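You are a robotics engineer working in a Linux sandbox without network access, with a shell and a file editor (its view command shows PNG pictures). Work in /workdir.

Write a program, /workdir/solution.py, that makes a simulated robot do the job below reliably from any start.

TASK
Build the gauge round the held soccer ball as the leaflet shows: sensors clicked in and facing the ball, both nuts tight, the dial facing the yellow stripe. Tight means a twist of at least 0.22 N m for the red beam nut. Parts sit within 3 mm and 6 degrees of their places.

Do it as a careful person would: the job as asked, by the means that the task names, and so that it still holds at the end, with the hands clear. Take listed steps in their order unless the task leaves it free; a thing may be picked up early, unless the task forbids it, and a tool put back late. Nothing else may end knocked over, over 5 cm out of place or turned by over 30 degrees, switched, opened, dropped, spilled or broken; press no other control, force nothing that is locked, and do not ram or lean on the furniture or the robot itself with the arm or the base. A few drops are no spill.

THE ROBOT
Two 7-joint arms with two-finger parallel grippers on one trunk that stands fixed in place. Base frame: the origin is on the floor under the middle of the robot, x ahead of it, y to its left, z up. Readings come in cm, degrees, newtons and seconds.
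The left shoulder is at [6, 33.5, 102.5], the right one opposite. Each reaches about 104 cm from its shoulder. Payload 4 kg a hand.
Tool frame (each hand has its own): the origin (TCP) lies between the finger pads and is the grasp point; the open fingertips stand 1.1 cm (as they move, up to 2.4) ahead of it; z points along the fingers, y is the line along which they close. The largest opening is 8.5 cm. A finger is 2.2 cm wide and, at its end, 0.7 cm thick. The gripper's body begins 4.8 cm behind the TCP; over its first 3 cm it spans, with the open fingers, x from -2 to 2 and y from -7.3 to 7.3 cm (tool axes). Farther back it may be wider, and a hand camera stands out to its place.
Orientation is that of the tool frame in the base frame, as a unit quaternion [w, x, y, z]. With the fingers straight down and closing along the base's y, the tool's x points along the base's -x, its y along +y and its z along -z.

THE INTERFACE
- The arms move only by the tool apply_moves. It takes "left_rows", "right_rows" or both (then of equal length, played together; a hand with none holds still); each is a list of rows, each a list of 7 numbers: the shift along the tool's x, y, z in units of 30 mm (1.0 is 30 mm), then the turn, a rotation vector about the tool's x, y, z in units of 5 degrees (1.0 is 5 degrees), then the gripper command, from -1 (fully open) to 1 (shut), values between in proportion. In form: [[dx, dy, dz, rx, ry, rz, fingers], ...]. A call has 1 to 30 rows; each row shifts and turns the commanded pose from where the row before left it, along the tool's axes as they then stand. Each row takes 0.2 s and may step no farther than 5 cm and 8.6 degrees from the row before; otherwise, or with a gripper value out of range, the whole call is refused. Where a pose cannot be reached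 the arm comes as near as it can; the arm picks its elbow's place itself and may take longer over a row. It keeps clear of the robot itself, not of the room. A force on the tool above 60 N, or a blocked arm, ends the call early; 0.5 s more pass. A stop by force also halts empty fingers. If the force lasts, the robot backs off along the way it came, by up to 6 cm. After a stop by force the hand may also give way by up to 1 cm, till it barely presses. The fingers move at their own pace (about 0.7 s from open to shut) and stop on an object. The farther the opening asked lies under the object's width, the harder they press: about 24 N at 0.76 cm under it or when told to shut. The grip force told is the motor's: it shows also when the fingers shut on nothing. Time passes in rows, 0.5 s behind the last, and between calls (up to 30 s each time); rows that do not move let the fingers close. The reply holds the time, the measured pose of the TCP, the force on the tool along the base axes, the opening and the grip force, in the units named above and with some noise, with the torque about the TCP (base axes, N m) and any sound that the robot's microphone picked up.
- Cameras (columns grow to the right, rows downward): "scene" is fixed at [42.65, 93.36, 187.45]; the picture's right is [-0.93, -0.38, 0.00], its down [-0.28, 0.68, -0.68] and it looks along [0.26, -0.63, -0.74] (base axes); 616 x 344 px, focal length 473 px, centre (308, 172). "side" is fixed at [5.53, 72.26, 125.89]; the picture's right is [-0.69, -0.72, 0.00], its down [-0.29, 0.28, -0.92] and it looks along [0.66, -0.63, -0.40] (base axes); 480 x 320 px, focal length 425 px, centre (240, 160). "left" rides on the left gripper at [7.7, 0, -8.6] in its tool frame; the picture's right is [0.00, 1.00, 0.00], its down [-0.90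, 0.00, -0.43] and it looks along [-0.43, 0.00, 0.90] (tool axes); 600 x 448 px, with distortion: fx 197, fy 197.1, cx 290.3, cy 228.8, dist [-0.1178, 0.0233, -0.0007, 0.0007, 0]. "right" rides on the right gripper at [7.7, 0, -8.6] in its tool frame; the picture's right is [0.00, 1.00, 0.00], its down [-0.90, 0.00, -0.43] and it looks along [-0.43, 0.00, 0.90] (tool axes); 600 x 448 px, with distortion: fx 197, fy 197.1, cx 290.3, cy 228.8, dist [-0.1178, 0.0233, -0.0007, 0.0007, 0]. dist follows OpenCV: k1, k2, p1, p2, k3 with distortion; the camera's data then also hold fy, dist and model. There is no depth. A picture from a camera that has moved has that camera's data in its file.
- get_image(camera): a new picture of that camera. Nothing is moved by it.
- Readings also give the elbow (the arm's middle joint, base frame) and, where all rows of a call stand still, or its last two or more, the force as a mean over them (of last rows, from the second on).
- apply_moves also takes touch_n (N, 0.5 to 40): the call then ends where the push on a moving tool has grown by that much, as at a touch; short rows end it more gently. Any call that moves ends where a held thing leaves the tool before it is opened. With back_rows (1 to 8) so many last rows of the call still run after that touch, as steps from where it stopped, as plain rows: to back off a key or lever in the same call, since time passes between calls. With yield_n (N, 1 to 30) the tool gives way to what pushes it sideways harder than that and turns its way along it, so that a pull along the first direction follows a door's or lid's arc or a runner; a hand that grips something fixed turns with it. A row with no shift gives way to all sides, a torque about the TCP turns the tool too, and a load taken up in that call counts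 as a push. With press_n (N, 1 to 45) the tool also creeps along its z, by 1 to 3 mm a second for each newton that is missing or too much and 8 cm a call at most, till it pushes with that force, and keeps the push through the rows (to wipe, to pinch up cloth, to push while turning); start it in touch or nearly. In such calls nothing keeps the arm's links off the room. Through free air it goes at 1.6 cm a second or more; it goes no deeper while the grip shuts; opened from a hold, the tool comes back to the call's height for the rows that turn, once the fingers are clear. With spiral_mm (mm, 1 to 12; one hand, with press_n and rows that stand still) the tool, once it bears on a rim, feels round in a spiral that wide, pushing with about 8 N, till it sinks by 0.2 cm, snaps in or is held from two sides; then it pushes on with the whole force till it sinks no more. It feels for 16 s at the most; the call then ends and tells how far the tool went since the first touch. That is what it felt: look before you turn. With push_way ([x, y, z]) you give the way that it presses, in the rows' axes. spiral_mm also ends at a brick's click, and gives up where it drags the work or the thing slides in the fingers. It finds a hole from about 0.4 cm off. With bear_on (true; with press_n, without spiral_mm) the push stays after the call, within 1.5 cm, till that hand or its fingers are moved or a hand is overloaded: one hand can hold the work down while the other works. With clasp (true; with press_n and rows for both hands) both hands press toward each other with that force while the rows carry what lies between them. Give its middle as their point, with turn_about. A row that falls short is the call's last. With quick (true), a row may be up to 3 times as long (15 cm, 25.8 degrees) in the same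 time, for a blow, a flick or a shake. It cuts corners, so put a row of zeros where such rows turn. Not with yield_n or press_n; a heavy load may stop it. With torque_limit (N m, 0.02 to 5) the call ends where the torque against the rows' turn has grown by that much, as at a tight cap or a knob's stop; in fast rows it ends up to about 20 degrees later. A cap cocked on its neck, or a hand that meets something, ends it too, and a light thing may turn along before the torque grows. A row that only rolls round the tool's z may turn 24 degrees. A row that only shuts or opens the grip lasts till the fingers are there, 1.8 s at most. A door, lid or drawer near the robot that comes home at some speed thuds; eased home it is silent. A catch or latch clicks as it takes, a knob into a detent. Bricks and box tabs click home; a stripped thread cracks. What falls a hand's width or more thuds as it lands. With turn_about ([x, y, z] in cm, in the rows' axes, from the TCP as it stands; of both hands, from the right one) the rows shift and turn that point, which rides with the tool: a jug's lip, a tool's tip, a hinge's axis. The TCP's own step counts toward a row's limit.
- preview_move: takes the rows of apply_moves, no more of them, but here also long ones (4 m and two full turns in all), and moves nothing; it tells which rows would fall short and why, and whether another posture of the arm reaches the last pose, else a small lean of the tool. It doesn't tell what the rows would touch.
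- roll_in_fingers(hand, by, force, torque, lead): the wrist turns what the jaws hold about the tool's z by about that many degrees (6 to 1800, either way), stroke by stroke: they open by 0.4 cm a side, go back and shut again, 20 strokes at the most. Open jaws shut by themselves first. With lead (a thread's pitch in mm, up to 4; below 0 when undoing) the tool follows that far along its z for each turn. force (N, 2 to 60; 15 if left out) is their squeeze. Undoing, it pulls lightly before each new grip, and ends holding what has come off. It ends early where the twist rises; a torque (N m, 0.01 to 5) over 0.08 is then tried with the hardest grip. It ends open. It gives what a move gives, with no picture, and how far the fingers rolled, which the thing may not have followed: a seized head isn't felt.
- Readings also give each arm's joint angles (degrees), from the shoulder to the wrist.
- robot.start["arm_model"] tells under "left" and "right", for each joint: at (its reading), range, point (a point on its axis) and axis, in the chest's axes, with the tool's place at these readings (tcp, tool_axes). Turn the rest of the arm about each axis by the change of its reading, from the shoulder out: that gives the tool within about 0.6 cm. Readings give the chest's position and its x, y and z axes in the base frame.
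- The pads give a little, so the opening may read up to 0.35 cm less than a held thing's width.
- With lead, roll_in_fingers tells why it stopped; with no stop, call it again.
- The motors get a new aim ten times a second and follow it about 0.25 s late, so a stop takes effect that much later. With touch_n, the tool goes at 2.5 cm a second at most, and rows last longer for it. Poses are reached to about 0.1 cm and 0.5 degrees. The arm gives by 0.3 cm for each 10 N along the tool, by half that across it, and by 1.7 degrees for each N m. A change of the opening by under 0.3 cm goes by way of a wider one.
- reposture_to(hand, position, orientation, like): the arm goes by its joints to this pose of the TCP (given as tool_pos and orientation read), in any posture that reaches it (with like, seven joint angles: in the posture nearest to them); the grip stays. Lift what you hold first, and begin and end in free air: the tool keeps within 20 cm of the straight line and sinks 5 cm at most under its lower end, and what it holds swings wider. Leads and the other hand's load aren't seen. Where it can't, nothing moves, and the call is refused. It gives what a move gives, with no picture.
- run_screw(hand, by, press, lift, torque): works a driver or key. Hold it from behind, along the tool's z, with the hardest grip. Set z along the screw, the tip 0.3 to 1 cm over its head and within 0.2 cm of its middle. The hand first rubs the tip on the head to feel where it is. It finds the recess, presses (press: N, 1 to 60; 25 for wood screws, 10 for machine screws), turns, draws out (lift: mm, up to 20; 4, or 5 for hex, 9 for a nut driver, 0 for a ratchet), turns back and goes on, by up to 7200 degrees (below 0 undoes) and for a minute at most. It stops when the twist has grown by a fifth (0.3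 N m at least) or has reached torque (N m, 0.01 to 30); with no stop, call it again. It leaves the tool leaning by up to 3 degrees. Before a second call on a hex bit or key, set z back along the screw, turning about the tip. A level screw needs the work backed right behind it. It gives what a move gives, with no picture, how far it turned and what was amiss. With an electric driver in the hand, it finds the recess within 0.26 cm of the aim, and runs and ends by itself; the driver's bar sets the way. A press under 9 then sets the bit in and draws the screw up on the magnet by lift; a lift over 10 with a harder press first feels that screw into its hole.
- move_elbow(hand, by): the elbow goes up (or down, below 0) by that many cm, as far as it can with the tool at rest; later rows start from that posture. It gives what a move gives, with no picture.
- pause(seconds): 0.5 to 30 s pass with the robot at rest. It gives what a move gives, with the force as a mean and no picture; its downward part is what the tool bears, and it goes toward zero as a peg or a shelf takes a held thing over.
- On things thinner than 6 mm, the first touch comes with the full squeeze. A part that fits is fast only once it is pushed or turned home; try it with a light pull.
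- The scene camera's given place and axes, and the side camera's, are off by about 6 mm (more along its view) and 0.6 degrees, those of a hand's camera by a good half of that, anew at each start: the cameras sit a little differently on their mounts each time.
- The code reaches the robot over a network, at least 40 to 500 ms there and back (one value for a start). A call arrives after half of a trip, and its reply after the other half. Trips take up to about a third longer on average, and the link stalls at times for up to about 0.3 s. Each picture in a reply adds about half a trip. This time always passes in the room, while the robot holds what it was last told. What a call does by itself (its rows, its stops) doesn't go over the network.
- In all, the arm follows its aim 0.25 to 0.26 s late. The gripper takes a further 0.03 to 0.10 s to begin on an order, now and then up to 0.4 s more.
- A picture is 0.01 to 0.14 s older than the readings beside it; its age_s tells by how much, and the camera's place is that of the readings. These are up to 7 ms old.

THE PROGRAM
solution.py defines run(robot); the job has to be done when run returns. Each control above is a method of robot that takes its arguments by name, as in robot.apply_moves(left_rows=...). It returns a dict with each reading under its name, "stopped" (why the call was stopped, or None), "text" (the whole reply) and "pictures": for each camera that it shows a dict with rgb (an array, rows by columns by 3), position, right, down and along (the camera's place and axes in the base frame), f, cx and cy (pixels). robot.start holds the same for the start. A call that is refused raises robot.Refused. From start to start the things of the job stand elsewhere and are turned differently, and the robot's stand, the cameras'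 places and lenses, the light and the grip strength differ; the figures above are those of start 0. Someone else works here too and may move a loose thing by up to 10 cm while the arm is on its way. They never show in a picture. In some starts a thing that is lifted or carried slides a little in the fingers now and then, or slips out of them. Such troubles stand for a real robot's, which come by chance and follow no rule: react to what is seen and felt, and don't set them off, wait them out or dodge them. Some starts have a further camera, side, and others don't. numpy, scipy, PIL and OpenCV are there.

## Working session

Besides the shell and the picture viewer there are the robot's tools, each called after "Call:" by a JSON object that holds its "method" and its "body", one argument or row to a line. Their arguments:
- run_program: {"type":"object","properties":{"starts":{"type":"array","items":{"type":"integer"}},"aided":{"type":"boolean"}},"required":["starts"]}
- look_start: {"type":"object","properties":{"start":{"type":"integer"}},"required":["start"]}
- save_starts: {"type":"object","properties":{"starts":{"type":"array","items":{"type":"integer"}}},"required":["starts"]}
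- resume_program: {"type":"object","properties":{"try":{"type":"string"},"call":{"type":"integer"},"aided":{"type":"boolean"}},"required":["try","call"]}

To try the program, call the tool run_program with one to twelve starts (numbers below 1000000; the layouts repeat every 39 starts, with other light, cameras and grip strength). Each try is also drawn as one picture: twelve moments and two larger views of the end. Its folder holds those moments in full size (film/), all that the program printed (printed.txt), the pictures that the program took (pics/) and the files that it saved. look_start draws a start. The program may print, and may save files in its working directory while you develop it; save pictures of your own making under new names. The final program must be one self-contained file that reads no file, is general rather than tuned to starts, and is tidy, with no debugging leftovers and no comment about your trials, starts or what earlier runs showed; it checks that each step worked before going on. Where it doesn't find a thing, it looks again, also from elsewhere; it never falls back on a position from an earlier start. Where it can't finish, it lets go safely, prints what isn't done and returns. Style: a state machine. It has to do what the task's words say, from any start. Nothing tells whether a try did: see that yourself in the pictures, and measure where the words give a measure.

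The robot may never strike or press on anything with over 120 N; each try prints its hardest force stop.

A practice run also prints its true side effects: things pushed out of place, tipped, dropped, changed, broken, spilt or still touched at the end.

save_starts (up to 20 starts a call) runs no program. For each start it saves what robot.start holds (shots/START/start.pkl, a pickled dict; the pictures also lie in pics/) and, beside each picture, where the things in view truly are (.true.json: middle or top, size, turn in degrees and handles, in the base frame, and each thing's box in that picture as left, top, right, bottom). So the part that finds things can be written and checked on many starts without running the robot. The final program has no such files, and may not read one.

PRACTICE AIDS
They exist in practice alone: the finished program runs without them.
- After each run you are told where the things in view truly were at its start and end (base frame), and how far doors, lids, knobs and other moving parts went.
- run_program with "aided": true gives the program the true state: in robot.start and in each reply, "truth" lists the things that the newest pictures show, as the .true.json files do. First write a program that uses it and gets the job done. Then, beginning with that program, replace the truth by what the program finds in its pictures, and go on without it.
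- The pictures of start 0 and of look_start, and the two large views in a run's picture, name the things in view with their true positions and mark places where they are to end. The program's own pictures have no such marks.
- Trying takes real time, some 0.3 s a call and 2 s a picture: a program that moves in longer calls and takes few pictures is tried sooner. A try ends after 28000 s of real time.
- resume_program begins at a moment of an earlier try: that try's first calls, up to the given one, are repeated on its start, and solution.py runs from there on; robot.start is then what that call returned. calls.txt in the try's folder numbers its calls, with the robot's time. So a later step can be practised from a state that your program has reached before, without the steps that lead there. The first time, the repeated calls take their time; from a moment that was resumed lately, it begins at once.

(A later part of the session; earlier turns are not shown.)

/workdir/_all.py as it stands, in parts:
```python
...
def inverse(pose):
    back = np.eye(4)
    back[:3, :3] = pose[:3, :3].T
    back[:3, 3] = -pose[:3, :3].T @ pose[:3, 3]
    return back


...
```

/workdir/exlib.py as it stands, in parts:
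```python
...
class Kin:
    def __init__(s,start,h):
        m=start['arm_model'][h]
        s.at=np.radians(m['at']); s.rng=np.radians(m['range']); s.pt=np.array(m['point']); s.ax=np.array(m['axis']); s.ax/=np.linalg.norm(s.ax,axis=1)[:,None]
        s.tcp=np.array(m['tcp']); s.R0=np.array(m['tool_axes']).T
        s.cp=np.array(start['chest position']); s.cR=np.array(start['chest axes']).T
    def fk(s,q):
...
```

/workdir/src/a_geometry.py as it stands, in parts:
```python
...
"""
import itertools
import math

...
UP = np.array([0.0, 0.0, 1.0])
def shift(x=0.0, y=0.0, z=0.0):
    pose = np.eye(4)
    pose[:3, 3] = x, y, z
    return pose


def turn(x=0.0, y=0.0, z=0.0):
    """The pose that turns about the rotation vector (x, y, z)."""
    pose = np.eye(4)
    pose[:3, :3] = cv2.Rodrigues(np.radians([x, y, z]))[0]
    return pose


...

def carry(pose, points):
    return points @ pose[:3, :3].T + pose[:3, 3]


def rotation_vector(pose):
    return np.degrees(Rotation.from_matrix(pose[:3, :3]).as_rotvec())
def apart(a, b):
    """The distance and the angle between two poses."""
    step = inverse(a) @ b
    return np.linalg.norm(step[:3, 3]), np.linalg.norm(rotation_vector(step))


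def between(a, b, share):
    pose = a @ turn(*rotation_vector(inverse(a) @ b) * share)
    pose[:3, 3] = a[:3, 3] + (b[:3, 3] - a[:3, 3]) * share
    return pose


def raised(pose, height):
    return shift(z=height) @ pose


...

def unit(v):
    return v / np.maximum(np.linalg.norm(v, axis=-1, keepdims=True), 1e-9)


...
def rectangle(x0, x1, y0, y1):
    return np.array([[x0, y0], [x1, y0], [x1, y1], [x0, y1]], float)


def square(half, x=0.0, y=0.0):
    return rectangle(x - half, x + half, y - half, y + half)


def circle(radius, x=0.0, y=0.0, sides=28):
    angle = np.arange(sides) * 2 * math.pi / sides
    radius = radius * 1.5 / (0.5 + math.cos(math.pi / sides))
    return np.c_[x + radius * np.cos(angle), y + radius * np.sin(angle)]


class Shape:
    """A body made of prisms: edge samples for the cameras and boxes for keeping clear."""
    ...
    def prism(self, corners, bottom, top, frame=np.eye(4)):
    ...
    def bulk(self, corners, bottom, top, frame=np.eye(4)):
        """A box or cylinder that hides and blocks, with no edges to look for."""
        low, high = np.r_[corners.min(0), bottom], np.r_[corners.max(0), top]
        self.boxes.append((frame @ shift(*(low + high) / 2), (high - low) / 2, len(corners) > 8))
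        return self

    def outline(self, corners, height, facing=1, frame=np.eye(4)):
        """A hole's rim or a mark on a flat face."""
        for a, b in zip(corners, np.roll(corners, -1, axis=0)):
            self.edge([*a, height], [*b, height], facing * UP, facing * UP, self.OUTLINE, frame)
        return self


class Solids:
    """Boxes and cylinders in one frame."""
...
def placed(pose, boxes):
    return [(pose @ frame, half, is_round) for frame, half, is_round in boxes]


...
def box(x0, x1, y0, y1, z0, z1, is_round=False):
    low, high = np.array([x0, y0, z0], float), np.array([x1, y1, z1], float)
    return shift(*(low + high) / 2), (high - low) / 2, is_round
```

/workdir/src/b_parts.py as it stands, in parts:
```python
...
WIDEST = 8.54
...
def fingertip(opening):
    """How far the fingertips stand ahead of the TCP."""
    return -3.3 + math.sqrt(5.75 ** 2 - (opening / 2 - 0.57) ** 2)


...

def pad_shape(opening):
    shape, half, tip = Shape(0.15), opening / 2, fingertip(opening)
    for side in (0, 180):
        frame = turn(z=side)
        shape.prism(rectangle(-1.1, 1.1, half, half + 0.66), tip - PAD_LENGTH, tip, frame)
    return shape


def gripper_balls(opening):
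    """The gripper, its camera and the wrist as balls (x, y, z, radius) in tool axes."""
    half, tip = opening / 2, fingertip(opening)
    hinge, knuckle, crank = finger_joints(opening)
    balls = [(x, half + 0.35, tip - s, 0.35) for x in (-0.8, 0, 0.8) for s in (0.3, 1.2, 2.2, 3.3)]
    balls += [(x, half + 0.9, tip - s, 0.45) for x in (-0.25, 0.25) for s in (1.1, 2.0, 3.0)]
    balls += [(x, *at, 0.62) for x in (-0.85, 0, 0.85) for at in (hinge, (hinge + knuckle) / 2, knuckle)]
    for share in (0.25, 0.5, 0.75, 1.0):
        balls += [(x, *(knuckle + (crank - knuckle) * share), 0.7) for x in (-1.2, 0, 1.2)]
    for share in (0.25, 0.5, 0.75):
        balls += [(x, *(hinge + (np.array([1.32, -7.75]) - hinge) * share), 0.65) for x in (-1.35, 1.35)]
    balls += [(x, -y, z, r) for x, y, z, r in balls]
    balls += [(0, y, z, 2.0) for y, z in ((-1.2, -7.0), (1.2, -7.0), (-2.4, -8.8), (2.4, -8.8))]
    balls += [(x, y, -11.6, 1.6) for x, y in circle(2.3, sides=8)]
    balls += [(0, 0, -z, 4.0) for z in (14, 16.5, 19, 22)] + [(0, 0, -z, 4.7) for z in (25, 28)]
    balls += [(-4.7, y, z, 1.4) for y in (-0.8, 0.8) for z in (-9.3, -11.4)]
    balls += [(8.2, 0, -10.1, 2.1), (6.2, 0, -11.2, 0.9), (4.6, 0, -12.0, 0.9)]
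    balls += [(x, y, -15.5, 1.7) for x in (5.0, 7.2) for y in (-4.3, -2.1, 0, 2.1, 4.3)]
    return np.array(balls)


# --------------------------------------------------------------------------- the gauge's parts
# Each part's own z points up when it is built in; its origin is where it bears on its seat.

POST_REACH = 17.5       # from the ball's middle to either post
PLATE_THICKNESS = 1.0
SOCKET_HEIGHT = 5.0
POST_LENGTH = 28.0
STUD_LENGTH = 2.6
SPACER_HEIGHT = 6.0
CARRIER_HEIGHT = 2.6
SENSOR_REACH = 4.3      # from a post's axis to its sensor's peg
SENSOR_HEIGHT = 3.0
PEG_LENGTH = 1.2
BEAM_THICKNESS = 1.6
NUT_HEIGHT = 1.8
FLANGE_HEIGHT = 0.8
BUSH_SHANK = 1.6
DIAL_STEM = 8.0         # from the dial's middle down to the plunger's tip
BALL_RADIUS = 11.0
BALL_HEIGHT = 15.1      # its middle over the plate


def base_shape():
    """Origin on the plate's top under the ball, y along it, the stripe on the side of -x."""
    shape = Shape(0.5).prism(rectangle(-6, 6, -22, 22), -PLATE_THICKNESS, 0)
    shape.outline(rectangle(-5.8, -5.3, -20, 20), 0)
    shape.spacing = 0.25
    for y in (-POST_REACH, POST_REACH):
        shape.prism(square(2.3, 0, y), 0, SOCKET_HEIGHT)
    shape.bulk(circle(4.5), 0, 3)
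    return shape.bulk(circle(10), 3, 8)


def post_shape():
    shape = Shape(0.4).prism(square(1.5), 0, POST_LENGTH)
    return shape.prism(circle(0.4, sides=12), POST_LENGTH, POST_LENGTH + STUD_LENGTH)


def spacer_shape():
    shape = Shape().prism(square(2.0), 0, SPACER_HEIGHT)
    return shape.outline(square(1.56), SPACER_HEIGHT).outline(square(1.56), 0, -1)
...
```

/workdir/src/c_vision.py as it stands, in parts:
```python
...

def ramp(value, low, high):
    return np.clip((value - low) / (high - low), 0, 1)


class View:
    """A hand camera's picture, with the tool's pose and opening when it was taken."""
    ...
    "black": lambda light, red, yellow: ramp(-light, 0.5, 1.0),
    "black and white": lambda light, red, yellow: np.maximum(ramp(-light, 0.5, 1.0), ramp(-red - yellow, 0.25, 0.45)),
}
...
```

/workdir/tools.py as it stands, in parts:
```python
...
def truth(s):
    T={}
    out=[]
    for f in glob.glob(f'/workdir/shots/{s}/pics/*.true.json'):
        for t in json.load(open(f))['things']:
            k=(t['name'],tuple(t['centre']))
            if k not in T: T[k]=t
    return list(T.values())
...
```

```bash
cd /workdir && python3 - <<'E'
import re
s=open('src/a_geometry.py').read()
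s=s.replace('''def turn(x=0.0, y=0.0, z=0.0):
    """The pose that turns about the rotation vector (x, y, z)."""
    pose = np.eye(4)
    pose[:3, :3] = cv2.Rodrigues(np.radians([x, y, z]))[0]''','''def turn(x=0.0, y=0.0, z=0.0):
    """The pose that turns about the rotation vector (x, y, z)."""
    pose = np.eye(4)
    pose[:3, :3] = cv2.Rodrigues(np.radians([x, y, z], dtype=float))[0]''')
s=s.replace('''def carry(pose, points):
    return points @ pose[:3, :3].T + pose[:3, 3]
''','''def carry(pose, points):
    """Points under one pose, or under each of a stack of poses."""
    moved = points @ np.swapaxes(pose[..., :3, :3], -1, -2)
    return moved + (pose[:3, 3] if pose.ndim == 2 else pose[..., None, :3, 3])
''')
s=s.replace('''def unit(v):''','''def spins(step):
    return [turn(z=angle) for angle in range(0, 360, step)]


def ramp(value, low, high):
    return np.clip((value - low) / (high - low), 0, 1)


def unit(v):''')
s=s.replace('''    def outline(self, corners, height''','''    def drop(self, unwanted):
        for name in ("points", "tangents", "normals_a", "normals_b", "kinds"):
            setattr(self, name, getattr(self, name)[~unwanted])
        return self

    def balls(self):
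        """The body as balls (x, y, z, radius)."""
        balls = []
        for frame, half, _ in self.boxes:
            counts = np.ceil(half / 0.8).astype(int)
            cells = itertools.product(*[(np.arange(n) * 2 + 1 - n) / n * h for n, h in zip(counts, half)])
            balls += [[*carry(frame, np.array(cell)), 1.15 * (half / counts).min()] for cell in cells]
        return np.array(balls)

    def outline(self, corners, height''')
open('src/a_geometry.py','w').write(s)
s=open('src/c_vision.py').read()
s=s.replace('''def ramp(value, low, high):
    return np.clip((value - low) / (high - low), 0, 1)


''','')
open('src/c_vision.py','w').write(s)
s=open('src/b_parts.py').read()
s=s[:s.index('def pad_shape')]+s[s.index('def gripper_balls'):s.index('# ----',s.index('def gripper_balls'))]
s=s.replace("def gripper_balls(opening):","@functools.lru_cache(64)\ndef gripper_balls(opening):")
s=s.replace('''    balls += [(x, y, -11.6, 1.6) for x, y in circle(2.3, sides=8)]
    balls += [(0, 0, -z, 4.0) for z in (14, 16.5, 19, 22)] + [(0, 0, -z, 4.7) for z in (25, 28)]
    balls += [(-4.7, y, z, 1.4) for y in (-0.8, 0.8) for z in (-9.3, -11.4)]
    balls += [(8.2, 0, -10.1, 2.1), (6.2, 0, -11.2, 0.9), (4.6, 0, -12.0, 0.9)]
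    balls += [(x, y, -15.5, 1.7) for x in (5.0, 7.2) for y in (-4.3, -2.1, 0, 2.1, 4.3)]''','''    balls += [(x, y, -11.6, 1.8) for x, y in circle(2.3, sides=8)]
    balls += [(0, 0, -z, 4.4) for z in (14.5, 17, 19.5, 22)] + [(0, 0, -z, 5.4) for z in (25, 28)]
    balls += [(-4.7, y, z, 1.8) for y in (-0.8, 0.8) for z in (-9.3, -11.4)]
    balls += [(8.2, 0, -10.1, 2.4), (6.2, 0, -11.2, 1.2), (4.6, 0, -12.0, 1.2)]
    balls += [(x, y, -15.5, 2.1) for x in (5.0, 7.2) for y in (-4.3, -2.1, 0, 2.1, 4.3)]''')
s+='''# --------------------------------------------------------------------------- the gauge's parts
# Each part's own z points up when it is built in; its origin is where it bears on its seat.

POST_REACH = 17.5       # from the ball's middle to either post
PLATE_THICKNESS = 1.2
SOCKET_HEIGHT = 5.0
POST_LENGTH = 28.0
STUD_LENGTH = 2.6
SPACER_HEIGHT = 6.0
CARRIER_HEIGHT = 2.6
SENSOR_REACH = 4.3      # from a post's axis to its sensor's peg
SENSOR_HEIGHT = 3.2
PEG_LENGTH = 1.0
BEAM_THICKNESS = 1.6
NUT_HEIGHT = 1.8
FLANGE_HEIGHT = 1.0
BUSH_SHANK = 1.4
DIAL_STEM = 3.6         # from the dial's shoulder down to the plunger's tip
DIAL_MIDDLE = 4.3       # from the shoulder up to the middle of the face
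BALL_RADIUS = 11.0
BALL_HEIGHT = 14.9      # its middle over the plate
BLOCK_HEIGHT = 4.2      # the wooden block that the sensors and the dial come in
SENSOR_HOLES = (-6.0, -0.5)
DIAL_HOLE = 6.1


def base_shape():
    """Origin on the plate's top under the ball, y along it, the stripe on the side of -x."""
    shape = Shape(0.5).prism(rectangle(-6, 6, -22, 22), -PLATE_THICKNESS, 0)
    shape.outline(rectangle(-5.8, -5.2, -20, 20), 0)
    shape.drop((shape.points[:, 0] < -5.7) & (shape.points[:, 2] == 0))
    shape.spacing = 0.25
    for y in (-POST_REACH, POST_REACH):
        shape.prism(square(2.27, 0, y), 0, SOCKET_HEIGHT)
    return shape.bulk(circle(4.5), 0, 3).bulk(circle(10), 3, 8)


def block_shape():
    return Shape().bulk(rectangle(-9.5, 9.5, -3, 3), -BLOCK_HEIGHT, 0)


def post_shape():
    shape = Shape(0.4).prism(square(1.48), 0, POST_LENGTH)
    shape.spacing = 0.2
    return shape.prism(circle(0.4, sides=12), POST_LENGTH, POST_LENGTH + STUD_LENGTH)


def spacer_shape():
    shape = Shape().prism(square(1.97), 0, SPACER_HEIGHT)
    return shape.outline(square(1.56), SPACER_HEIGHT).outline(square(1.56), 0, -1)


def carrier_shape():
    shape = Shape().prism(square(2.18), 0, CARRIER_HEIGHT).prism(rectangle(2.1, 5.78, -1.4, 1.4), 0, CARRIER_HEIGHT)
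    shape.outline(square(1.56), CARRIER_HEIGHT).outline(square(1.56), 0, -1)
    return shape.outline(rectangle(SENSOR_REACH - 0.65, SENSOR_REACH + 0.65, -0.45, 0.45), CARRIER_HEIGHT)


def sensor_shape():
    """The window and the arrow's point are on the side of +x."""
    shape = Shape(0.15).prism(rectangle(-1.13, 1.15, -0.83, 0.83), 0, SENSOR_HEIGHT)
    shape.outline(np.array([[-0.42, -0.63], [1.15, 0], [-0.42, 0.63]]), SENSOR_HEIGHT + 0.05)
    return shape.bulk(rectangle(-0.6, 0.6, -0.4, 0.4), -PEG_LENGTH, 0)


def beam_shape():
    shape = Shape(0.4).prism(rectangle(-19.48, 19.48, -1.47, 1.47), 0, BEAM_THICKNESS)
    for x, radius in ((-POST_REACH, 0.58), (0, 0.88), (POST_REACH, 0.58)):
        shape.outline(circle(radius, x, sides=16), BEAM_THICKNESS)
    return shape


def nut_shape():
    shape = Shape().prism(circle(1.67), 0, NUT_HEIGHT)
    return shape.outline(circle(0.43, sides=12), NUT_HEIGHT).outline(circle(0.43, sides=12), 0, -1)


def bush_shape():
    shape = Shape().prism(circle(1.27), 0, FLANGE_HEIGHT).prism(circle(0.75), -BUSH_SHANK, 0)
    return shape.outline(circle(0.47, sides=12), FLANGE_HEIGHT)


def dial_shape():
    """The face is on the side of -x."""
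    case = shift(z=DIAL_MIDDLE) @ turn(y=-90)
    shape = Shape().prism(circle(2.75, sides=48), -0.98, 0.98, case)
    shape.drop(np.isclose(shape.points[:, 0], -0.98)).outline(circle(2.53, sides=48), 1.03, frame=case)
    shape.bulk(circle(0.6), 0, 1.5).bulk(circle(0.4), -DIAL_STEM, 0)
    return shape.prism(circle(0.32, sides=12), DIAL_MIDDLE + 2.8, DIAL_MIDDLE + 3.8)
'''
open('src/b_parts.py','w').write(s)
s=open('src/a_geometry.py').read()
s=s.replace("import itertools\n","import functools\nimport heapq\nimport itertools\n")
open('src/a_geometry.py','w').write(s)
E
cat > src/d_motion.py <<'E'


# --------------------------------------------------------------------------- keeping clear

BENCH_TOP = 74.0
BENCH_FRONT, BENCH_BACK, BENCH_RIGHT, BENCH_LEFT = 51.0, 96.0, -70.0, 50.0
FURNITURE = [
    box(BENCH_FRONT, 130, BENCH_RIGHT, 150, 0, BENCH_TOP),
    box(-50, 130, BENCH_RIGHT - 30, BENCH_RIGHT, 0, 250),                   # the wall
    box(BENCH_FRONT, 130, BENCH_LEFT + 3, 150, 0, BENCH_TOP + 6),           # the next table and its things
    (shift(105.5, 25, 86) @ turn(y=30), np.array([1.5, 22, 16]), False),    # the leaflet
    box(-20, 16, -45, 45, 0, 92),                                           # the robot's trunk
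]
ROOMY = 3.0     # gaps are told up to this size


class Room:
    """Everything that a moving arm has to keep clear of: boxes, cylinders and balls."""

    def __init__(self, boxes, balls):
        self.solids = [Solids([solid]) for solid in boxes]
        self.bounds = np.array([(pose[:3, 3], np.abs(pose[:3, :3]) @ half) for pose, half, _ in boxes])
        self.balls = np.reshape(balls, (-1, 4))

    def gaps(self, middles, radii):
        """For each set of balls, given as (sets, balls, 3), the smallest gap to anything."""
        points = middles.reshape(-1, 3)
        sizes = np.broadcast_to(radii, middles.shape[:2]).ravel()
        gaps = np.full(len(points), ROOMY)
        if not len(points):
            return gaps
        columns, span = np.ascontiguousarray(points.T), sizes + ROOMY
        low, high = (columns - span).min(1), (columns + span).max(1)

        def near(middle, half):
            if (middle + half < low).any() or (middle - half > high).any():
                return ()
            close = np.flatnonzero(np.abs(columns[1] - middle[1]) < half[1] + span)
            for axis in (2, 0):
                close = close[np.abs(columns[axis, close] - middle[axis]) < half[axis] + span[close]]
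            return close

        for solid, (middle, half) in zip(self.solids, self.bounds):
            close = near(middle, half)
            if len(close):
                gaps[close] = np.minimum(gaps[close], solid.distances(points[close])[0] - sizes[close])
        for ball in self.balls:
            close = near(ball[:3], np.full(3, ball[3]))
            if len(close):
                distances = np.linalg.norm(points[close] - ball[:3], axis=1)
                gaps[close] = np.minimum(gaps[close], distances - ball[3] - sizes[close])
        return gaps.reshape(middles.shape[:2]).min(1)

    def tool_gaps(self, tools, balls):
        return self.gaps(carry(tools, balls[:, :3]), balls[:, 3])


# --------------------------------------------------------------------------- an arm's joints

LINK_RADIUS = 7.0
SWIVELS = np.radians([0, -15, 15, -30, 30, -45, 45, -62, 62, -80, 80])


def cross_matrix(axis):
    return np.cross(np.eye(3), axis)


def zyz_angles(rotations, sign):
    return np.stack([np.arctan2(sign * rotations[..., 1, 2], sign * rotations[..., 0, 2]),
                     sign * np.arccos(np.clip(rotations[..., 2, 2], -1, 1)),
                     np.arctan2(sign * rotations[..., 2, 1], -sign * rotations[..., 2, 0])], -1)


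class Chain:
    """One arm's kinematics. Postures are rows of seven joint angles."""

    def __init__(self, start, hand):
        model = start["arm_model"][hand]
        chest, tool = shift(*start["chest position"]), shift(*model["tcp"])
        chest[:3, :3], tool[:3, :3] = np.transpose(start["chest axes"]), np.transpose(model["tool_axes"])
        self.given, self.limits = np.array(model["at"]), np.array(model["range"])
        self.points = carry(chest, np.array(model["point"]))
        self.axes = unit(np.array(model["axis"]) @ chest[:3, :3].T)
        self.crosses = [cross_matrix(axis) for axis in self.axes]
        self.tool = chest @ tool
        tool, points, axes = (value[0] for value in self.forward(np.zeros((1, 7))))
        self.shoulder = np.r_[points[0, :2], points[1, 2]]
        self.upper, self.fore, self.hand = np.diff([points[1, 2], points[3, 2], points[5, 2], tool[2, 3]])
        self.signs, self.upright_tool = np.sign(axes[:, 1] + axes[:, 2]), np.round(tool[:3, :3])

    def forward(self, postures):
        """The tool's pose, and a point on each joint's axis and its direction."""
        angles = np.radians(postures - self.given)[..., None, None]
        pose = np.tile(np.eye(4), (len(postures), 1, 1))
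        step, points, axes = pose.copy(), [], []
        for i, (point, axis, cross) in enumerate(zip(self.points, self.axes, self.crosses)):
            points.append(pose[:, :3, :3] @ point + pose[:, :3, 3])
            axes.append(pose[:, :3, :3] @ axis)
            step[:, :3, :3] = np.eye(3) + np.sin(angles[:, i]) * cross + (1 - np.cos(angles[:, i])) * (cross @ cross)
            step[:, :3, 3] = point - step[:, :3, :3] @ point
            pose = pose @ step
        return pose @ self.tool, np.stack(points, 1), np.stack(axes, 1)

    def links(self, points):
        """Middles of balls along the upper arm and the forearm."""
        shoulder, elbow, wrist = points[:, 1:2], points[:, 3:4], points[:, 5:6]
        return np.concatenate([shoulder + (elbow - shoulder) * np.linspace(0.5, 1, 4)[:, None],
                               elbow + (wrist - elbow) * np.linspace(0.2, 1, 5)[:, None]], 1)

    def strain(self, postures):
        """How awkward postures are: near a joint's stop, or with the elbow or the wrist straight."""
        play = np.minimum(postures - self.limits[:, 0], self.limits[:, 1] - postures)
        strain = (ramp(play, 25, 0) ** 2).sum(-1) + ramp(postures[..., 3], 40, 10) ** 2
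        strain += 0.3 * ramp(np.abs(postures[..., 5]), 25, 0)
        return np.where((play.min(-1) > 3) & (postures[..., 3] > 12), strain, np.inf)

    def rough_postures(self, tools):
        """For each tool pose, postures with the elbow swung to several sides, and their strain."""
        line = tools[:, :3, 3] - self.hand * tools[:, :3, 2] - self.shoulder
        length = np.linalg.norm(line, axis=1)[:, None, None]
        way = unit(line)[:, None]
        bend = np.arccos(np.clip((length ** 2 - self.upper ** 2 - self.fore ** 2) / (2 * self.upper * self.fore), -1, 1))
        lift = np.arctan2(self.fore * np.sin(bend), self.upper + self.fore * np.cos(bend))
        up = unit(UP - way[..., 2:] * way)
        out = np.cos(SWIVELS)[:, None] * up + np.sin(SWIVELS)[:, None] * np.cross(up, way)
        hinge = np.cross(out, way)

        def link_axes(angle):
            along = np.cos(angle) * way + np.sin(angle) * out
            return np.stack([np.cross(hinge, along), hinge, along], -1)

        upper = link_axes(lift)
        wrist = np.swapaxes(link_axes(lift - bend), -1, -2) @ (tools[:, None, :3, :3] @ self.upright_tool.T)
        arm = np.concatenate([zyz_angles(upper, 1), np.broadcast_to(bend, hinge[..., :1].shape)], -1)
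        postures = np.concatenate([np.concatenate([arm, zyz_angles(wrist, sign)], -1) for sign in (1, -1)], 1)
        postures = np.degrees(postures * self.signs)
        elbows = self.shoulder + self.upper * upper[..., 2]
        swung = 0.5 * SWIVELS ** 2 + 2 * ramp(elbows[..., 1], BENCH_RIGHT + 20, BENCH_RIGHT + 8)
        return postures, self.strain(postures) + np.tile(swung, 2)

    def follow(self, postures, tool, rounds=3):
        """The postures after the least change that brings the tool to a pose, and whether it does."""
        for count in range(rounds + 1):
            now, points, axes = self.forward(postures)
            twist = np.cross(now[:, :3, :3], tool[..., :3, :3], axis=-2).sum(-1) / 2
            miss = np.c_[tool[..., :3, 3] - now[:, :3, 3], 30 * twist]
            if count == rounds:
                return postures, np.abs(miss).max(1) < 0.15
            slopes = np.concatenate([np.cross(axes, now[:, None, :3, 3] - points), 30 * axes], 2)
            pull = np.linalg.solve(np.swapaxes(slopes, 1, 2) @ slopes + 0.5 * np.eye(6), miss[..., None])
            postures = postures + np.clip(np.degrees(slopes @ pull)[..., 0], -20, 20)

    def trace(self, postures, tools, room):
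        """Follows a row of tool poses: the postures at each, and the worst strain on the way."""
        trail, worst = [], np.zeros(len(postures))
        for tool in tools:
            postures, reached = self.follow(postures, tool, 3 if trail else 5)
            gaps = room.gaps(self.links(self.forward(postures)[1]), LINK_RADIUS)
            strain = self.strain(postures) + 0.5 * ramp(gaps, ROOMY, 0)
            worst = np.maximum(worst, np.where(reached & (gaps > 0), strain, np.inf))
            trail.append(postures)
        return np.array(trail), worst


def along(tools, spacing=3.0):
    """The poses of a path with corners at the given poses, filled in at even steps."""
    filled = [tools[0]]
    for a, b in zip(tools, tools[1:]):
        distance, angle = apart(a, b)
        count = max(1, math.ceil(max(distance, angle / 4) / spacing))
        filled += [between(a, b, (i + 1) / count) for i in range(count)]
    return np.array(filled)


class Route:
    """A way from one posture to another in legs that are straight in the joints."""

    def __init__(self, chain, room, balls, start, goal, load=None):
        self.chain, self.room, self.balls, self.load = chain, room, balls, load
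        self.nodes = [np.asarray(start, float), np.asarray(goal, float)]
        self.ends = chain.forward(np.array(self.nodes))[0]
        self.end_gaps = self.gaps(np.array(self.nodes))[0]
        self.costs = {}

    def gaps(self, postures):
        tools, points, _ = self.chain.forward(postures)
        links = self.room.gaps(self.chain.links(points), LINK_RADIUS - 2)
        return np.minimum(self.room.tool_gaps(tools, self.balls), links), tools

    def leg_cost(self, a, b):
        """The leg's length, more where a load is high or off the bench; infinite if not clear."""
        swing = np.abs(b - a).max()
        rough = self.chain.forward(np.linspace(a, b, 5))[0]
        length = np.linalg.norm(np.diff(rough[:, :3, 3], axis=0), axis=1).sum() + swing / 5
        gaps, tools = self.gaps(np.linspace(a, b, 3 + int(length / 1.8)))
        places = tools[:, :3, 3]
        wanted = np.full(len(places), 2.0)
        for end, gap in zip(self.ends, self.end_gaps):
            wanted = np.minimum(wanted, gap - 0.25 + 0.15 * np.linalg.norm(places - end[:3, 3], axis=1))
        if (gaps < wanted).any():
            return np.inf
        risk = 0
        if self.load is not None:
            load = carry(tools, self.load[None])[:, 0]
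            risk = (4 * ramp(load[:, 0], BENCH_FRONT + 6, BENCH_FRONT - 2) + ramp(load[:, 2], 90, 130)).mean()
        return 25 + swing * (1 + risk)

    def add_detours(self, steps):
        start, goal = self.nodes[:2]
        seeds = np.array([start, goal, (start + goal) / 2, (3 * start + goal) / 4, (start + 3 * goal) / 4])
        tools = self.chain.forward(seeds)[0]
        for step in steps:
            postures, _ = self.chain.follow(seeds, shift(*step) @ tools, 6)
            self.nodes += list(postures[np.isfinite(self.chain.strain(postures)) & (self.gaps(postures)[0] > 2)])

    def cheapest(self):
        """A best-first search that checks a leg only when it comes up."""
        nodes = np.array(self.nodes)
        swings = 25 + np.abs(nodes[:, None] - nodes).max(2)
        to_go = np.where(np.arange(len(nodes)) == 1, 0, swings[1])
        queue, done = [(0, 0, [0], True)], set()
        while queue:
            _, cost, path, checked = heapq.heappop(queue)
            here = path[-1]
            if here in done:
                continue
            if not checked:
                leg = path[-2], here
                if leg not in self.costs:
                    self.costs[leg] = self.leg_cost(nodes[leg[0]], nodes[here])
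                if self.costs[leg] < np.inf:
                    heapq.heappush(queue, (cost + self.costs[leg] + to_go[here], cost + self.costs[leg], path, True))
                continue
            if here == 1:
                return nodes[path]
            done.add(here)
            for other in set(range(len(nodes))) - done:
                heapq.heappush(queue, (cost + swings[here, other] + to_go[other], cost, path + [other], False))
        return None

    def split(self, a, b):
        """Cuts a leg until the tool keeps near the straight line between its ends."""
        places = self.chain.forward(np.linspace(a, b, 13))[0][:, :3, 3]
        off = np.linalg.norm(places - np.linspace(places[0], places[-1], 13), axis=1).max()
        if off < 14 and places[:, 2].min() > min(places[0, 2], places[-1, 2]) - 3:
            return [b]
        return self.split(a, (a + b) / 2) + self.split((a + b) / 2, b)

    def legs(self):
        """The postures to go through, or None."""
        near = [(0, 0, 0), (0, 0, 6), (-7, 0, 3), (0, 0, 14), (-14, 0, 6), (6, 0, 3)]
        far = [(-8, 0, 22), (-22, 0, 0), (-22, 0, 16), (-8, 10, 6), (-8, -10, 6), (-14, 0, -4), (0, 0, 28)]
        for steps in (near, far):
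            self.add_detours(steps)
            path = self.cheapest()
            if path is not None:
                return [posture for a, b in zip(path, path[1:]) for posture in self.split(a, b)]
        return None
E
cat > src/e_grips.py <<'E'


# --------------------------------------------------------------------------- ways to hold a part

def patch(x0, x1, z0, z1):
    """Sample points on the face that a pad may press on."""
    xs, zs = (np.linspace(a + 0.1, b - 0.1, max(4, round((b - a) / 0.3))) for a, b in ((x0, x1), (z0, z1)))
    return np.array(list(itertools.product(xs, zs)))


def grips_across(frame, width, face, step=10):
    """Tool poses that close along the frame's y on a face in its x-z plane, each with a cost.

    A grip is the cheaper the wider its contact and the nearer that lies to the face's middle.
    """
    middle, size = face.mean(0), np.ptp(face, axis=0) / 2 + 0.1
    grips = []
    for angle in range(0, 360, step):
        axes = turn(y=angle)
        side, ahead = ((face - middle) @ axes[::2, :3:2][:2]).T
        for depth in (0.9, 1.3, 1.7, 2.2, 2.8, 3.6):
            tip, options = ahead.min() + depth, []
            for offset in np.arange(-1.6, 1.7, 0.4):
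                touched = face[(np.abs(side - offset) < 1.0) & (ahead < tip - 0.15)]
                if len(touched) >= 6:
                    spread = np.linalg.norm(touched.std(0))
                    off = np.abs(touched.mean(0) - middle) / size
                    options.append((0.8 / spread + 1.2 * off[0] + 0.2 * off[1] + 0.1 * abs(offset), offset))
            for cost, offset in sorted(options)[:3 if depth < 2.5 else 1]:
                tool = frame @ shift(middle[0], 0, middle[1]) @ axes @ shift(offset, 0, tip - fingertip(width))
                grips += [(tool @ flip, width, cost) for flip in spins(180) if cost < 3.2]
    return grips


class Kind:
    """What there is to know about one sort of part.

    alike are the poses that map it onto itself, rests those in which it can lie on a bench at
    height 0, and entry is how far it slides down into its seat.
    """

    def __init__(self, name, shape, colour, faces, alike, rests, entry):
        self.name, self.shape, self.colour, self.entry = name, shape, colour, entry
        self.alike = np.array(alike)
        self.balls = shape.balls()
        self.middle = np.average(self.balls[:, :3], 0, self.balls[:, 3] ** 3)
        self.faces = faces
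        self.rests = [self.laid(rest) for rest in rests]

    def laid(self, pose):
        """The pose moved so that the part's middle is over the origin and it touches height 0."""
        lowest = min((pose @ frame)[2, 3] - sum(self.extents(pose @ frame, half, is_round))
                     for frame, half, is_round in self.shape.boxes)
        return shift(*-carry(pose, self.middle)[:2], -lowest) @ pose

    @staticmethod
    def extents(pose, half, is_round):
        drop = np.abs(pose[2, :3]) * half
        return (math.hypot(*drop[:2]), drop[2]) if is_round else drop

    @functools.cached_property
    def grips(self):
        """Tool poses in the part's axes, their widths and their costs."""
        grips = [grip for face in self.faces for grip in grips_across(*face)]
        tools, widths, costs = (np.array(column) for column in zip(*grips))
        itself, clear = Room(self.shape.boxes, []), np.zeros(len(grips), bool)
        for width in set(widths):
            clear[widths == width] = itself.tool_gaps(tools[widths == width], gripper_balls(width + 1)) > 0.25
        return tools[clear], widths[clear], costs[clear]


AS_BUILT, ON_SIDE, ON_BACK, ON_FRONT, ON_HEAD = np.eye(4), turn(x=90), turn(y=-90), turn(y=90), turn(x=180)
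ACROSS_X, ACROSS_Y = turn(z=90), np.eye(4)

POST = Kind("post", post_shape(), "grey", [(ACROSS_Y, 3.0, patch(-1.5, 1.5, z - 2, z + 2)) for z in (12, 14)],
            spins(90), [ON_SIDE], SOCKET_HEIGHT)
SPACER = Kind("spacer", spacer_shape(), "blue", [(ACROSS_Y, 4.0, patch(-2, 2, 0, 6))],
              spins(90), [AS_BUILT, ON_SIDE], POST_LENGTH + STUD_LENGTH - SOCKET_HEIGHT)
CARRIER = Kind("carrier", carrier_shape(), "orange", [(ACROSS_Y, 4.4, patch(-2.2, 2.2, 0, 2.6))],
               [AS_BUILT], [AS_BUILT, ON_HEAD, ON_SIDE, ON_SIDE @ turn(x=180), ON_BACK],
               POST_LENGTH + STUD_LENGTH - SOCKET_HEIGHT - SPACER_HEIGHT)
SENSOR = Kind("sensor", sensor_shape(), "black",
              [(ACROSS_X, 2.4, patch(-0.9, 0.9, 0, 3.2), 5), (ACROSS_Y, 1.8, patch(-1.2, 1.2, 0, 3.2))],
              [AS_BUILT], [ON_SIDE, ON_SIDE @ turn(z=180), ON_BACK, ON_FRONT, ON_HEAD], PEG_LENGTH)
BEAM = Kind("beam", beam_shape(), "grey", [(ACROSS_Y, 3.0, patch(-2, 2, 0, 1.6))],
            spins(180), [AS_BUILT], STUD_LENGTH)
NUT = Kind("nut", nut_shape(), "red", [(ACROSS_Y, 3.4, patch(-0.5, 0.5, 0, 1.8))],
           spins(15), [AS_BUILT, ON_SIDE], STUD_LENGTH - BEAM_THICKNESS)
BUSH = Kind("bush", bush_shape(), "yellow", [(ACROSS_Y, 2.6, patch(-0.5, 0.5, -0.2, 1.0))],
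            spins(15), [AS_BUILT, ON_HEAD, turn(x=70)], BUSH_SHANK)
DIAL = Kind("dial", dial_shape(), "black and white",
            [(ACROSS_Y, 5.6, patch(-1, 1, DIAL_MIDDLE - 0.6, DIAL_MIDDLE + 0.6)),
             (ACROSS_X, 2.0, patch(-1.8, 1.8, DIAL_MIDDLE - 1.8, DIAL_MIDDLE + 1.8))],
            [AS_BUILT], [ON_BACK, ON_FRONT], DIAL_STEM)


# --------------------------------------------------------------------------- planning a move

STAND_OFF = 8.0         # how far the open hand stands back from a part
HOVER = 1.5             # how high a part is held over where it enters its seat
LEAST_GAP = 0.1
SLACKS = (0.9, 0.5, 0.2)


class Site:
    """A place where a part is taken or left: its pose, and how far it must rise to be free."""

    def __init__(self, pose, rise, room):
        self.pose, self.rise, self.room = pose, rise, room


class Stance:
    """How one arm holds a part at a site, and how its hand comes and goes.

    The open hand moves between tool and back, the loaded one between tool and top.
    """

    def __init__(self, site, part, grip, opening, way, cost):
        self.site, self.part, self.grip, self.opening, self.cost = site, part, grip, opening, cost
        self.tool = part @ grip
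        self.back = shift(*way * STAND_OFF) @ self.tool
        self.top = raised(self.tool, site.rise)
        self.posture = None

    def settle(self, chain, loaded):
        """Chooses the posture to arrive in, loaded or not; tells whether there is one."""
        path = along([self.top, self.tool, self.back] if loaded else [self.back, self.tool, self.top])
        postures, strains = (value[0] for value in chain.rough_postures(path[:1]))
        fair = np.isfinite(strains)
        if fair.any():
            trail, worst = chain.trace(postures[fair], path, self.site.room)
            total = worst + strains[fair] + np.abs(trail[-1] - trail[0]).max(1) / 100
            if np.isfinite(total.min()):
                self.posture, self.last_posture = trail[0, total.argmin()], trail[-1, total.argmin()]
                self.strain = total.min()
        return self.posture is not None


def tight(gaps):
    return np.where(gaps > LEAST_GAP, 1.2 * ramp(gaps, 0.8, 0) ** 2 + 0.2 * ramp(gaps, ROOMY, 0), np.inf)


class Options:
    """The cost of each wanted grip of a part, for each of its like poses, at one site with one arm."""

    def __init__(self, kind, site, chain, wanted=None, grips=None):
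        self.kind, self.site = kind, site
        self.grips, widths, _ = grips or kind.grips
        self.parts = site.pose @ kind.alike
        self.costs = np.full((len(self.grips), len(self.parts)), np.inf)
        self.openings, self.ways = np.zeros(self.costs.shape), np.zeros(self.costs.shape + (3,))
        wanted = np.ones(len(widths), bool) if wanted is None else wanted
        for width in set(widths[wanted]):
            rows, columns = np.nonzero(np.outer(wanted & (widths == width), np.ones(len(self.parts), bool)))
            self.rate(rows, columns, width, chain)

    def rate(self, rows, columns, width, chain):
        room, rise = self.site.room, self.site.rise
        tools, costs = self.parts[columns] @ self.grips[rows], np.zeros(len(rows))

        def keep(more):
            nonlocal rows, columns, tools, costs
            fair = np.isfinite(more)
            rows, columns, tools, costs = rows[fair], columns[fair], tools[fair], (costs + more)[fair]
            return fair

        wrists = tools[:, :3, 3] - chain.hand * tools[:, :3, 2]
        reach = np.linalg.norm(wrists - chain.shoulder, axis=1)
        keep(np.where((reach < chain.upper + chain.fore) & (wrists[:, 2] > BENCH_TOP), 0, np.inf))
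        for height in (rise, 0):
            keep(chain.rough_postures(raised(tools, height))[1].min(1, initial=np.inf) / 2)
        shut, gaps = gripper_balls(width), np.full(len(tools), ROOMY)
        for height in np.linspace(0, rise, 2 + int(rise / 2.5)):
            gaps = np.minimum(gaps, room.tool_gaps(raised(tools, height), shut))
            gaps = gaps[keep(np.where(gaps > LEAST_GAP, 0, np.inf))]
        best, openings, ways = np.full(len(tools), np.inf), np.zeros(len(tools)), np.zeros((len(tools), 3))
        for slack, upward in itertools.product(SLACKS, (0, 1, 8)):
            penalty = 0.25 / slack + 0.03 * min(upward, 3)
            opening, way = min(width + 2 * slack, WIDEST), unit(upward * UP - tools[:, :3, 2])
            trying = np.flatnonzero(best > tight(gaps) + penalty)
            least = gaps[trying]
            for distance in (0, 1.2, 2.5, 4, 6, STAND_OFF):
                moved = tools[trying]
                moved[:, :3, 3] += distance * way[trying]
                least = np.minimum(least, room.tool_gaps(moved, gripper_balls(opening)))
                better = tight(least) + penalty < best[trying]
                trying, least = trying[better], least[better]
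            best[trying], openings[trying], ways[trying] = tight(least) + penalty, opening, way[trying]
        self.costs[rows, columns], self.openings[rows, columns], self.ways[rows, columns] = costs + best, openings, ways

    @property
    def least(self):
        return self.costs.min(1)

    def stances(self, row, most=3):
        for column in np.argsort(self.costs[row])[:most]:
            if np.isfinite(self.costs[row, column]):
                yield Stance(self.site, self.parts[column], self.grips[row], self.openings[row, column],
                             self.ways[row, column], self.costs[row, column])


class Move:
    """One arm takes a part with one grip from one stance to another."""

    def __init__(self, hand, width, take, leave, cost):
        self.hand, self.width, self.take, self.leave, self.cost = hand, width, take, leave, cost


def best_move(hand, chain, source, target, tries=12):
    """The cheapest move between the Options at two sites, or None."""
    _, widths, grip_costs = source.kind.grips
    totals = grip_costs + source.least + target.least
    best = None
    for row in np.argsort(totals)[:tries]:
        if not np.isfinite(totals[row]) or (best and totals[row] > best.cost - 0.6):
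            break
        takes = [stance for stance in source.stances(row) if stance.settle(chain, False)]
        leaves = [stance for stance in target.stances(row) if takes and stance.settle(chain, True)]
        for take, leave in itertools.product(takes, leaves):
            swing = np.abs(take.last_posture - leave.posture).max()
            cost = grip_costs[row] + take.cost + leave.cost + (take.strain + leave.strain) / 4 + swing / 250
            if best is None or cost < best.cost:
                best = Move(hand, widths[row], take, leave, cost)
    return best
E
cat >> dev.py <<'E'
def true_parts(things):
    out=[]
    for t in things:
        c=t['centre']; n=t['name']; y=t['yaw']; z0,z1=t['foot_top_z']; T=shift(c[0],c[1],z0)@turn(z=y)
        if n=='profile post': out.append((POST,shift(*c)@turn(z=y)@turn(x=-t['tilt'])@shift(z=-15.3)))
        if n=='square spacer': out.append((SPACER,T))
        if n=='sensor carrier': out.append((CARRIER,T@shift(-1.8)))
        if n=='gauge beam': out.append((BEAM,T))
        if n=='gauge bush': out.append((BUSH,T@shift(z=1.4)))
        if n=='red beam nut': out.append((NUT,T))
        if n=='distance sensor': out.append((SENSOR,T@shift(z=1.0)))
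        if n=='dial gauge': out.append((DIAL,T@turn(z=90)@shift(z=3.6)))
    return out
E
cat > t8.py <<'E'
from dev import *
import time
def desc(T):
    z=T[:3,2]; return 'p%s yaw%.0f pitch%.0f %s'%(T[:3,3].round(1),np.degrees(np.arctan2(z[1],z[0])),np.degrees(np.arccos(-z[2])),'camup' if T[2,0]>0 else 'camdown')
B=shift(71.83,-9.81,75.2)
def seats():
    o=[]
    for K,h in ((POST,0),(SPACER,5),(CARRIER,11)):
        o+=[(K,B@shift(0,s*17.5,h)@turn(z=-90*s)) for s in (-1,1)]
    o+=[(SENSOR,B@shift(0,s*13.2,13.6)@turn(z=-90*s)) for s in (-1,1)]
    o+=[(BEAM,B@shift(z=28)@turn(z=90))]+[(NUT,B@shift(0,s*17.5,29.6)) for s in (-1,1)]+[(BUSH,B@shift(z=29.6)),(DIAL,B@shift(z=30.6))]
    return o
if __name__=='__main__':
  for K in (POST,SPACER,CARRIER,SENSOR,BEAM,NUT,BUSH,DIAL):
    t=time.time(); g=K.grips; print(K.name,len(g[0]),g[2].min().round(2),round(time.time()-t,2),len(K.balls))
  s=int(sys.argv[1]); st=pickle.load(open(f'shots/{s}/start.pkl','rb')); C={h:Chain(st,h) for h in ('left','right')}
  P=[list(p) for p in true_parts(truth(s))]
  d=[p for K,p in P if K is DIAL][0]; block=d@turn(z=-90)@shift(-6.1); 
  built=set()
  for K,seat in seats():
    res=[]; t=time.time()
    for i,(k,p) in enumerate(P):
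        if k is not K or i in built: continue
        boxes=FURNITURE+placed(B,base_shape().boxes)+placed(block,block_shape().boxes)+[b for j,(k2,p2) in enumerate(P) if j!=i for b in placed(p2,k2.shape.boxes)]
        room=Room(boxes,[[71.8,-9.8,90.1,11]])
        for h in C:
            tg=Options(K,Site(seat,K.entry+HOVER,room),C[h]); so=Options(K,Site(p,5,room),C[h],np.isfinite(tg.least))
            m=best_move(h,C[h],so,tg)
            if m: res.append((m.cost,i,m))
            else: print('   none',h,i,np.isfinite(tg.least).sum(),np.isfinite(so.least).sum())
    if res:
        c,i,m=min(res,key=lambda r:r[0]); print(K.name,seat[1,3].round(),m.hand,'%.2f'%c,desc(m.take.tool),m.take.opening,'%.2f'%m.take.cost,'->',desc(m.leave.tool),m.leave.opening,'%.2f'%m.leave.cost,'t%.1f'%(time.time()-t))
    else: i=[i for i,(k,p) in enumerate(P) if k is K and i not in built][0]; print(K.name,seat[1,3].round(),'NONE t%.1f'%(time.time()-t))
    built.add(i); P[i][1]=seat
E
python3 t8.py 0
```

```text
post 1080 0.73 0.51 74
spacer 984 0.73 0.24 36
carrier 970 0.79 0.25 30
sensor 3024 0.71 0.48 9
beam 552 0.81 0.13 50
nut 1008 1.29 0.12 18
bush 1008 1.68 0.12 5
dial 1860 0.67 0.45 37
   none right 3 690 0
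post -27.0 left 2.68 p[67.7 26.9 77.1] yaw-26 pitch0 camup 4.8 0.48 -> p[ 70.3 -27.3  89.2] yaw-0 pitch90 camup 4.8 0.38 t3.0
post 8.0 left 2.67 p[71.7 16.9 77.1] yaw-19 pitch0 camup 4.8 0.48 -> p[71.8  9.3 89.2] yaw-90 pitch90 camup 4.8 0.29 t1.7
   none left 1 116 0
   none left 4 116 0
spacer -27.0 right 3.09 p[ 81.  -43.4  79.5] yaw-10 pitch50 camdown 5.0 0.76 -> p[ 71.3 -27.3  85.7] yaw-0 pitch50 camdown 5.8 0.63 t1.6
   none left 1 278 0
spacer 8.0 right 3.33 p[ 82.3 -38.1  79.7] yaw61 pitch60 camup 5.8 0.38 -> p[70.4  7.7 85.9] yaw-0 pitch60 camup 5.8 0.59 t1.3
   none left 2 0 0
   none right 2 60 0
   none left 5 0 0
   none right 5 60 0
carrier -27.0 NONE t0.2
   none left 5 164 0
   none right 5 0 0
carrier 8.0 NONE t0.1
   none left 9 0 0
   none right 9 0 0
   none left 11 0 0
   none right 11 0 0
sensor -23.0 NONE t0.4
   none left 11 0 0
   none right 11 0 0
sensor 3.0 NONE t0.2
   none right 6 80 0
beam -10.0 left 6.12 p[70.2 34.  76.4] yaw4 pitch50 camup 4.8 1.36 -> p[ 71.8  -7.3 105.6] yaw-90 pitch50 camup 4.8 1.04 t0.2
nut -27.0 right 3.51 p[54.3 11.8 77.2] yaw92 pitch20 camdown 5.2 0.46 -> p[ 71.5 -27.6 108. ] yaw45 pitch20 camdown 5.2 0.46 t8.5
nut 8.0 left 3.51 p[ 55.4 -28.8  77.2] yaw-60 pitch20 camup 5.2 0.46 -> p[ 71.4   7.8 108. ] yaw-15 pitch20 camup 5.2 0.47 t3.0
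   none left 7 0 0
   none right 7 4 4
bush -10.0 NONE t2.1
   none left 8 233 0
dial -10.0 right 2.24 p[ 56.9 -49.9  83.1] yaw-4 pitch30 camup 7.3999999999999995 0.34 -> p[ 71.5  -9.8 110.7] yaw0 pitch30 camup 7.3999999999999995 0.28 t0.3
```

```bash
cd /workdir && cat > t9.py <<'E'
from t8 import *
S=seats(); boxes=FURNITURE+placed(B,base_shape().boxes)+[b for K,p in S[:6] for b in placed(p,K.shape.boxes)]
rb=Room(FURNITURE[:1],[[71.83,-9.81,90.1,11]]); rp=Room(boxes,[])
seat=S[6][1]
for short in (0,0.4,0.7,1.0):
  for (px,pz) in ((0,2.0),(0,2.4),(0.3,2.2),(-0.2,2.5)):
    best=[]
    for pitch in range(25,80,5):
        for off in (-.6,-.3,0,.3,.6):
          for yaw in (0,):
            T=shift(71.83+px,seat[1,3],seat[2,3]+short+pz)@aim(yaw,pitch)@shift(off,0,-fingertip(2.4))
            g=[r.tool_gaps(T[None],gripper_balls(2.4))[0] for r in (rb,rp)]
            f=patch(-.9,.9,0,3.2); P=carry(inverse(T),np.c_[71.83+f[:,0],0*f[:,0]+seat[1,3],seat[2,3]+short+f[:,1]])
            c=f[(abs(P[:,0])<1.1)&(P[:,2]<fingertip(2.4))]
            best.append((round(g[0],2),round(g[1],2),pitch,off,len(c),c.mean(0).round(2)))
    best.sort(key=lambda b:-min(b[0],b[1])); print(short,px,pz,best[0],best[3])
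E
python3 t9.py | sed 's/np.float64//g'
```

```text
0 0 2.0 ((-0.56), (-0.31), 25, -0.6, 17, array([-0.39,  2.54])) ((-0.58), (-0.19), 30, -0.3, 20, array([-0.34,  2.52]))
0 0 2.4 ((-0.37), (-0.31), 25, -0.6, 14, array([-0.37,  2.71])) ((-0.42), (0.19), 35, -0.3, 16, array([-0.32,  2.71]))
0 0.3 2.2 ((-0.56), (-0.49), 30, -0.3, 24, array([-0.17,  2.56])) ((-0.6), (-0.11), 35, -0.3, 24, array([-0.21,  2.54]))
0 -0.2 2.5 ((-0.27), (-0.11), 25, -0.6, 9, array([-0.44,  2.83])) ((-0.3), (0.01), 30, -0.3, 11, array([-0.42,  2.8 ]))
0.4 0 2.0 ((-0.37), (-0.31), 25, -0.6, 17, array([-0.39,  2.54])) ((-0.42), (0.19), 35, -0.3, 21, array([-0.33,  2.49]))
0.4 0 2.4 ((-0.2), (-0.19), 30, -0.3, 16, array([-0.26,  2.74])) ((-0.24), (0.19), 35, -0.3, 16, array([-0.32,  2.71]))
0.4 0.3 2.2 ((-0.38), (-0.23), 30, -0.6, 21, array([-0.3 ,  2.53])) ((-0.43), (-0.36), 35, 0, 24, array([-0.15,  2.6 ]))
0.4 -0.2 2.5 ((-0.1), (0.27), 30, -0.6, 10, array([-0.48,  2.77])) ((-0.13), (0.27), 35, -0.6, 10, array([-0.48,  2.77]))
0.7 0 2.0 ((-0.25), (-0.19), 30, -0.3, 20, array([-0.34,  2.52])) ((-0.29), (0.19), 35, -0.3, 21, array([-0.33,  2.49]))
0.7 0 2.4 ((-0.06), (0.07), 30, -0.6, 14, array([-0.37,  2.71])) ((-0.11), (-0.06), 35, 0, 17, array([-0.25,  2.73]))
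0.7 0.3 2.2 ((-0.24), (-0.23), 30, -0.6, 21, array([-0.3 ,  2.53])) ((-0.33), (-0.21), 40, 0.3, 22, array([-0.09,  2.65]))
0.7 -0.2 2.5 ((0.01), (0.27), 30, -0.6, 10, array([-0.48,  2.77])) ((-0.0), (0.27), 35, -0.3, 11, array([-0.42,  2.8 ]))
1.0 0 2.0 ((-0.11), (0.07), 30, -0.6, 17, array([-0.44,  2.46])) ((-0.15), (-0.06), 35, 0, 23, array([-0.26,  2.53]))
1.0 0 2.4 ((0.03), (0.07), 30, -0.6, 14, array([-0.37,  2.71])) ((-0.0), (0.09), 40, 0.3, 15, array([-0.27,  2.78]))
1.0 0.3 2.2 ((-0.16), (0.13), 35, -0.6, 22, array([-0.29,  2.5 ])) ((-0.19), (-0.21), 40, 0.3, 22, array([-0.09,  2.65]))
1.0 -0.2 2.5 ((0.1), (0.27), 40, 0.3, 11, array([-0.39,  2.83])) ((0.08), (0.27), 45, 0.6, 9, array([-0.44,  2.87]))
```

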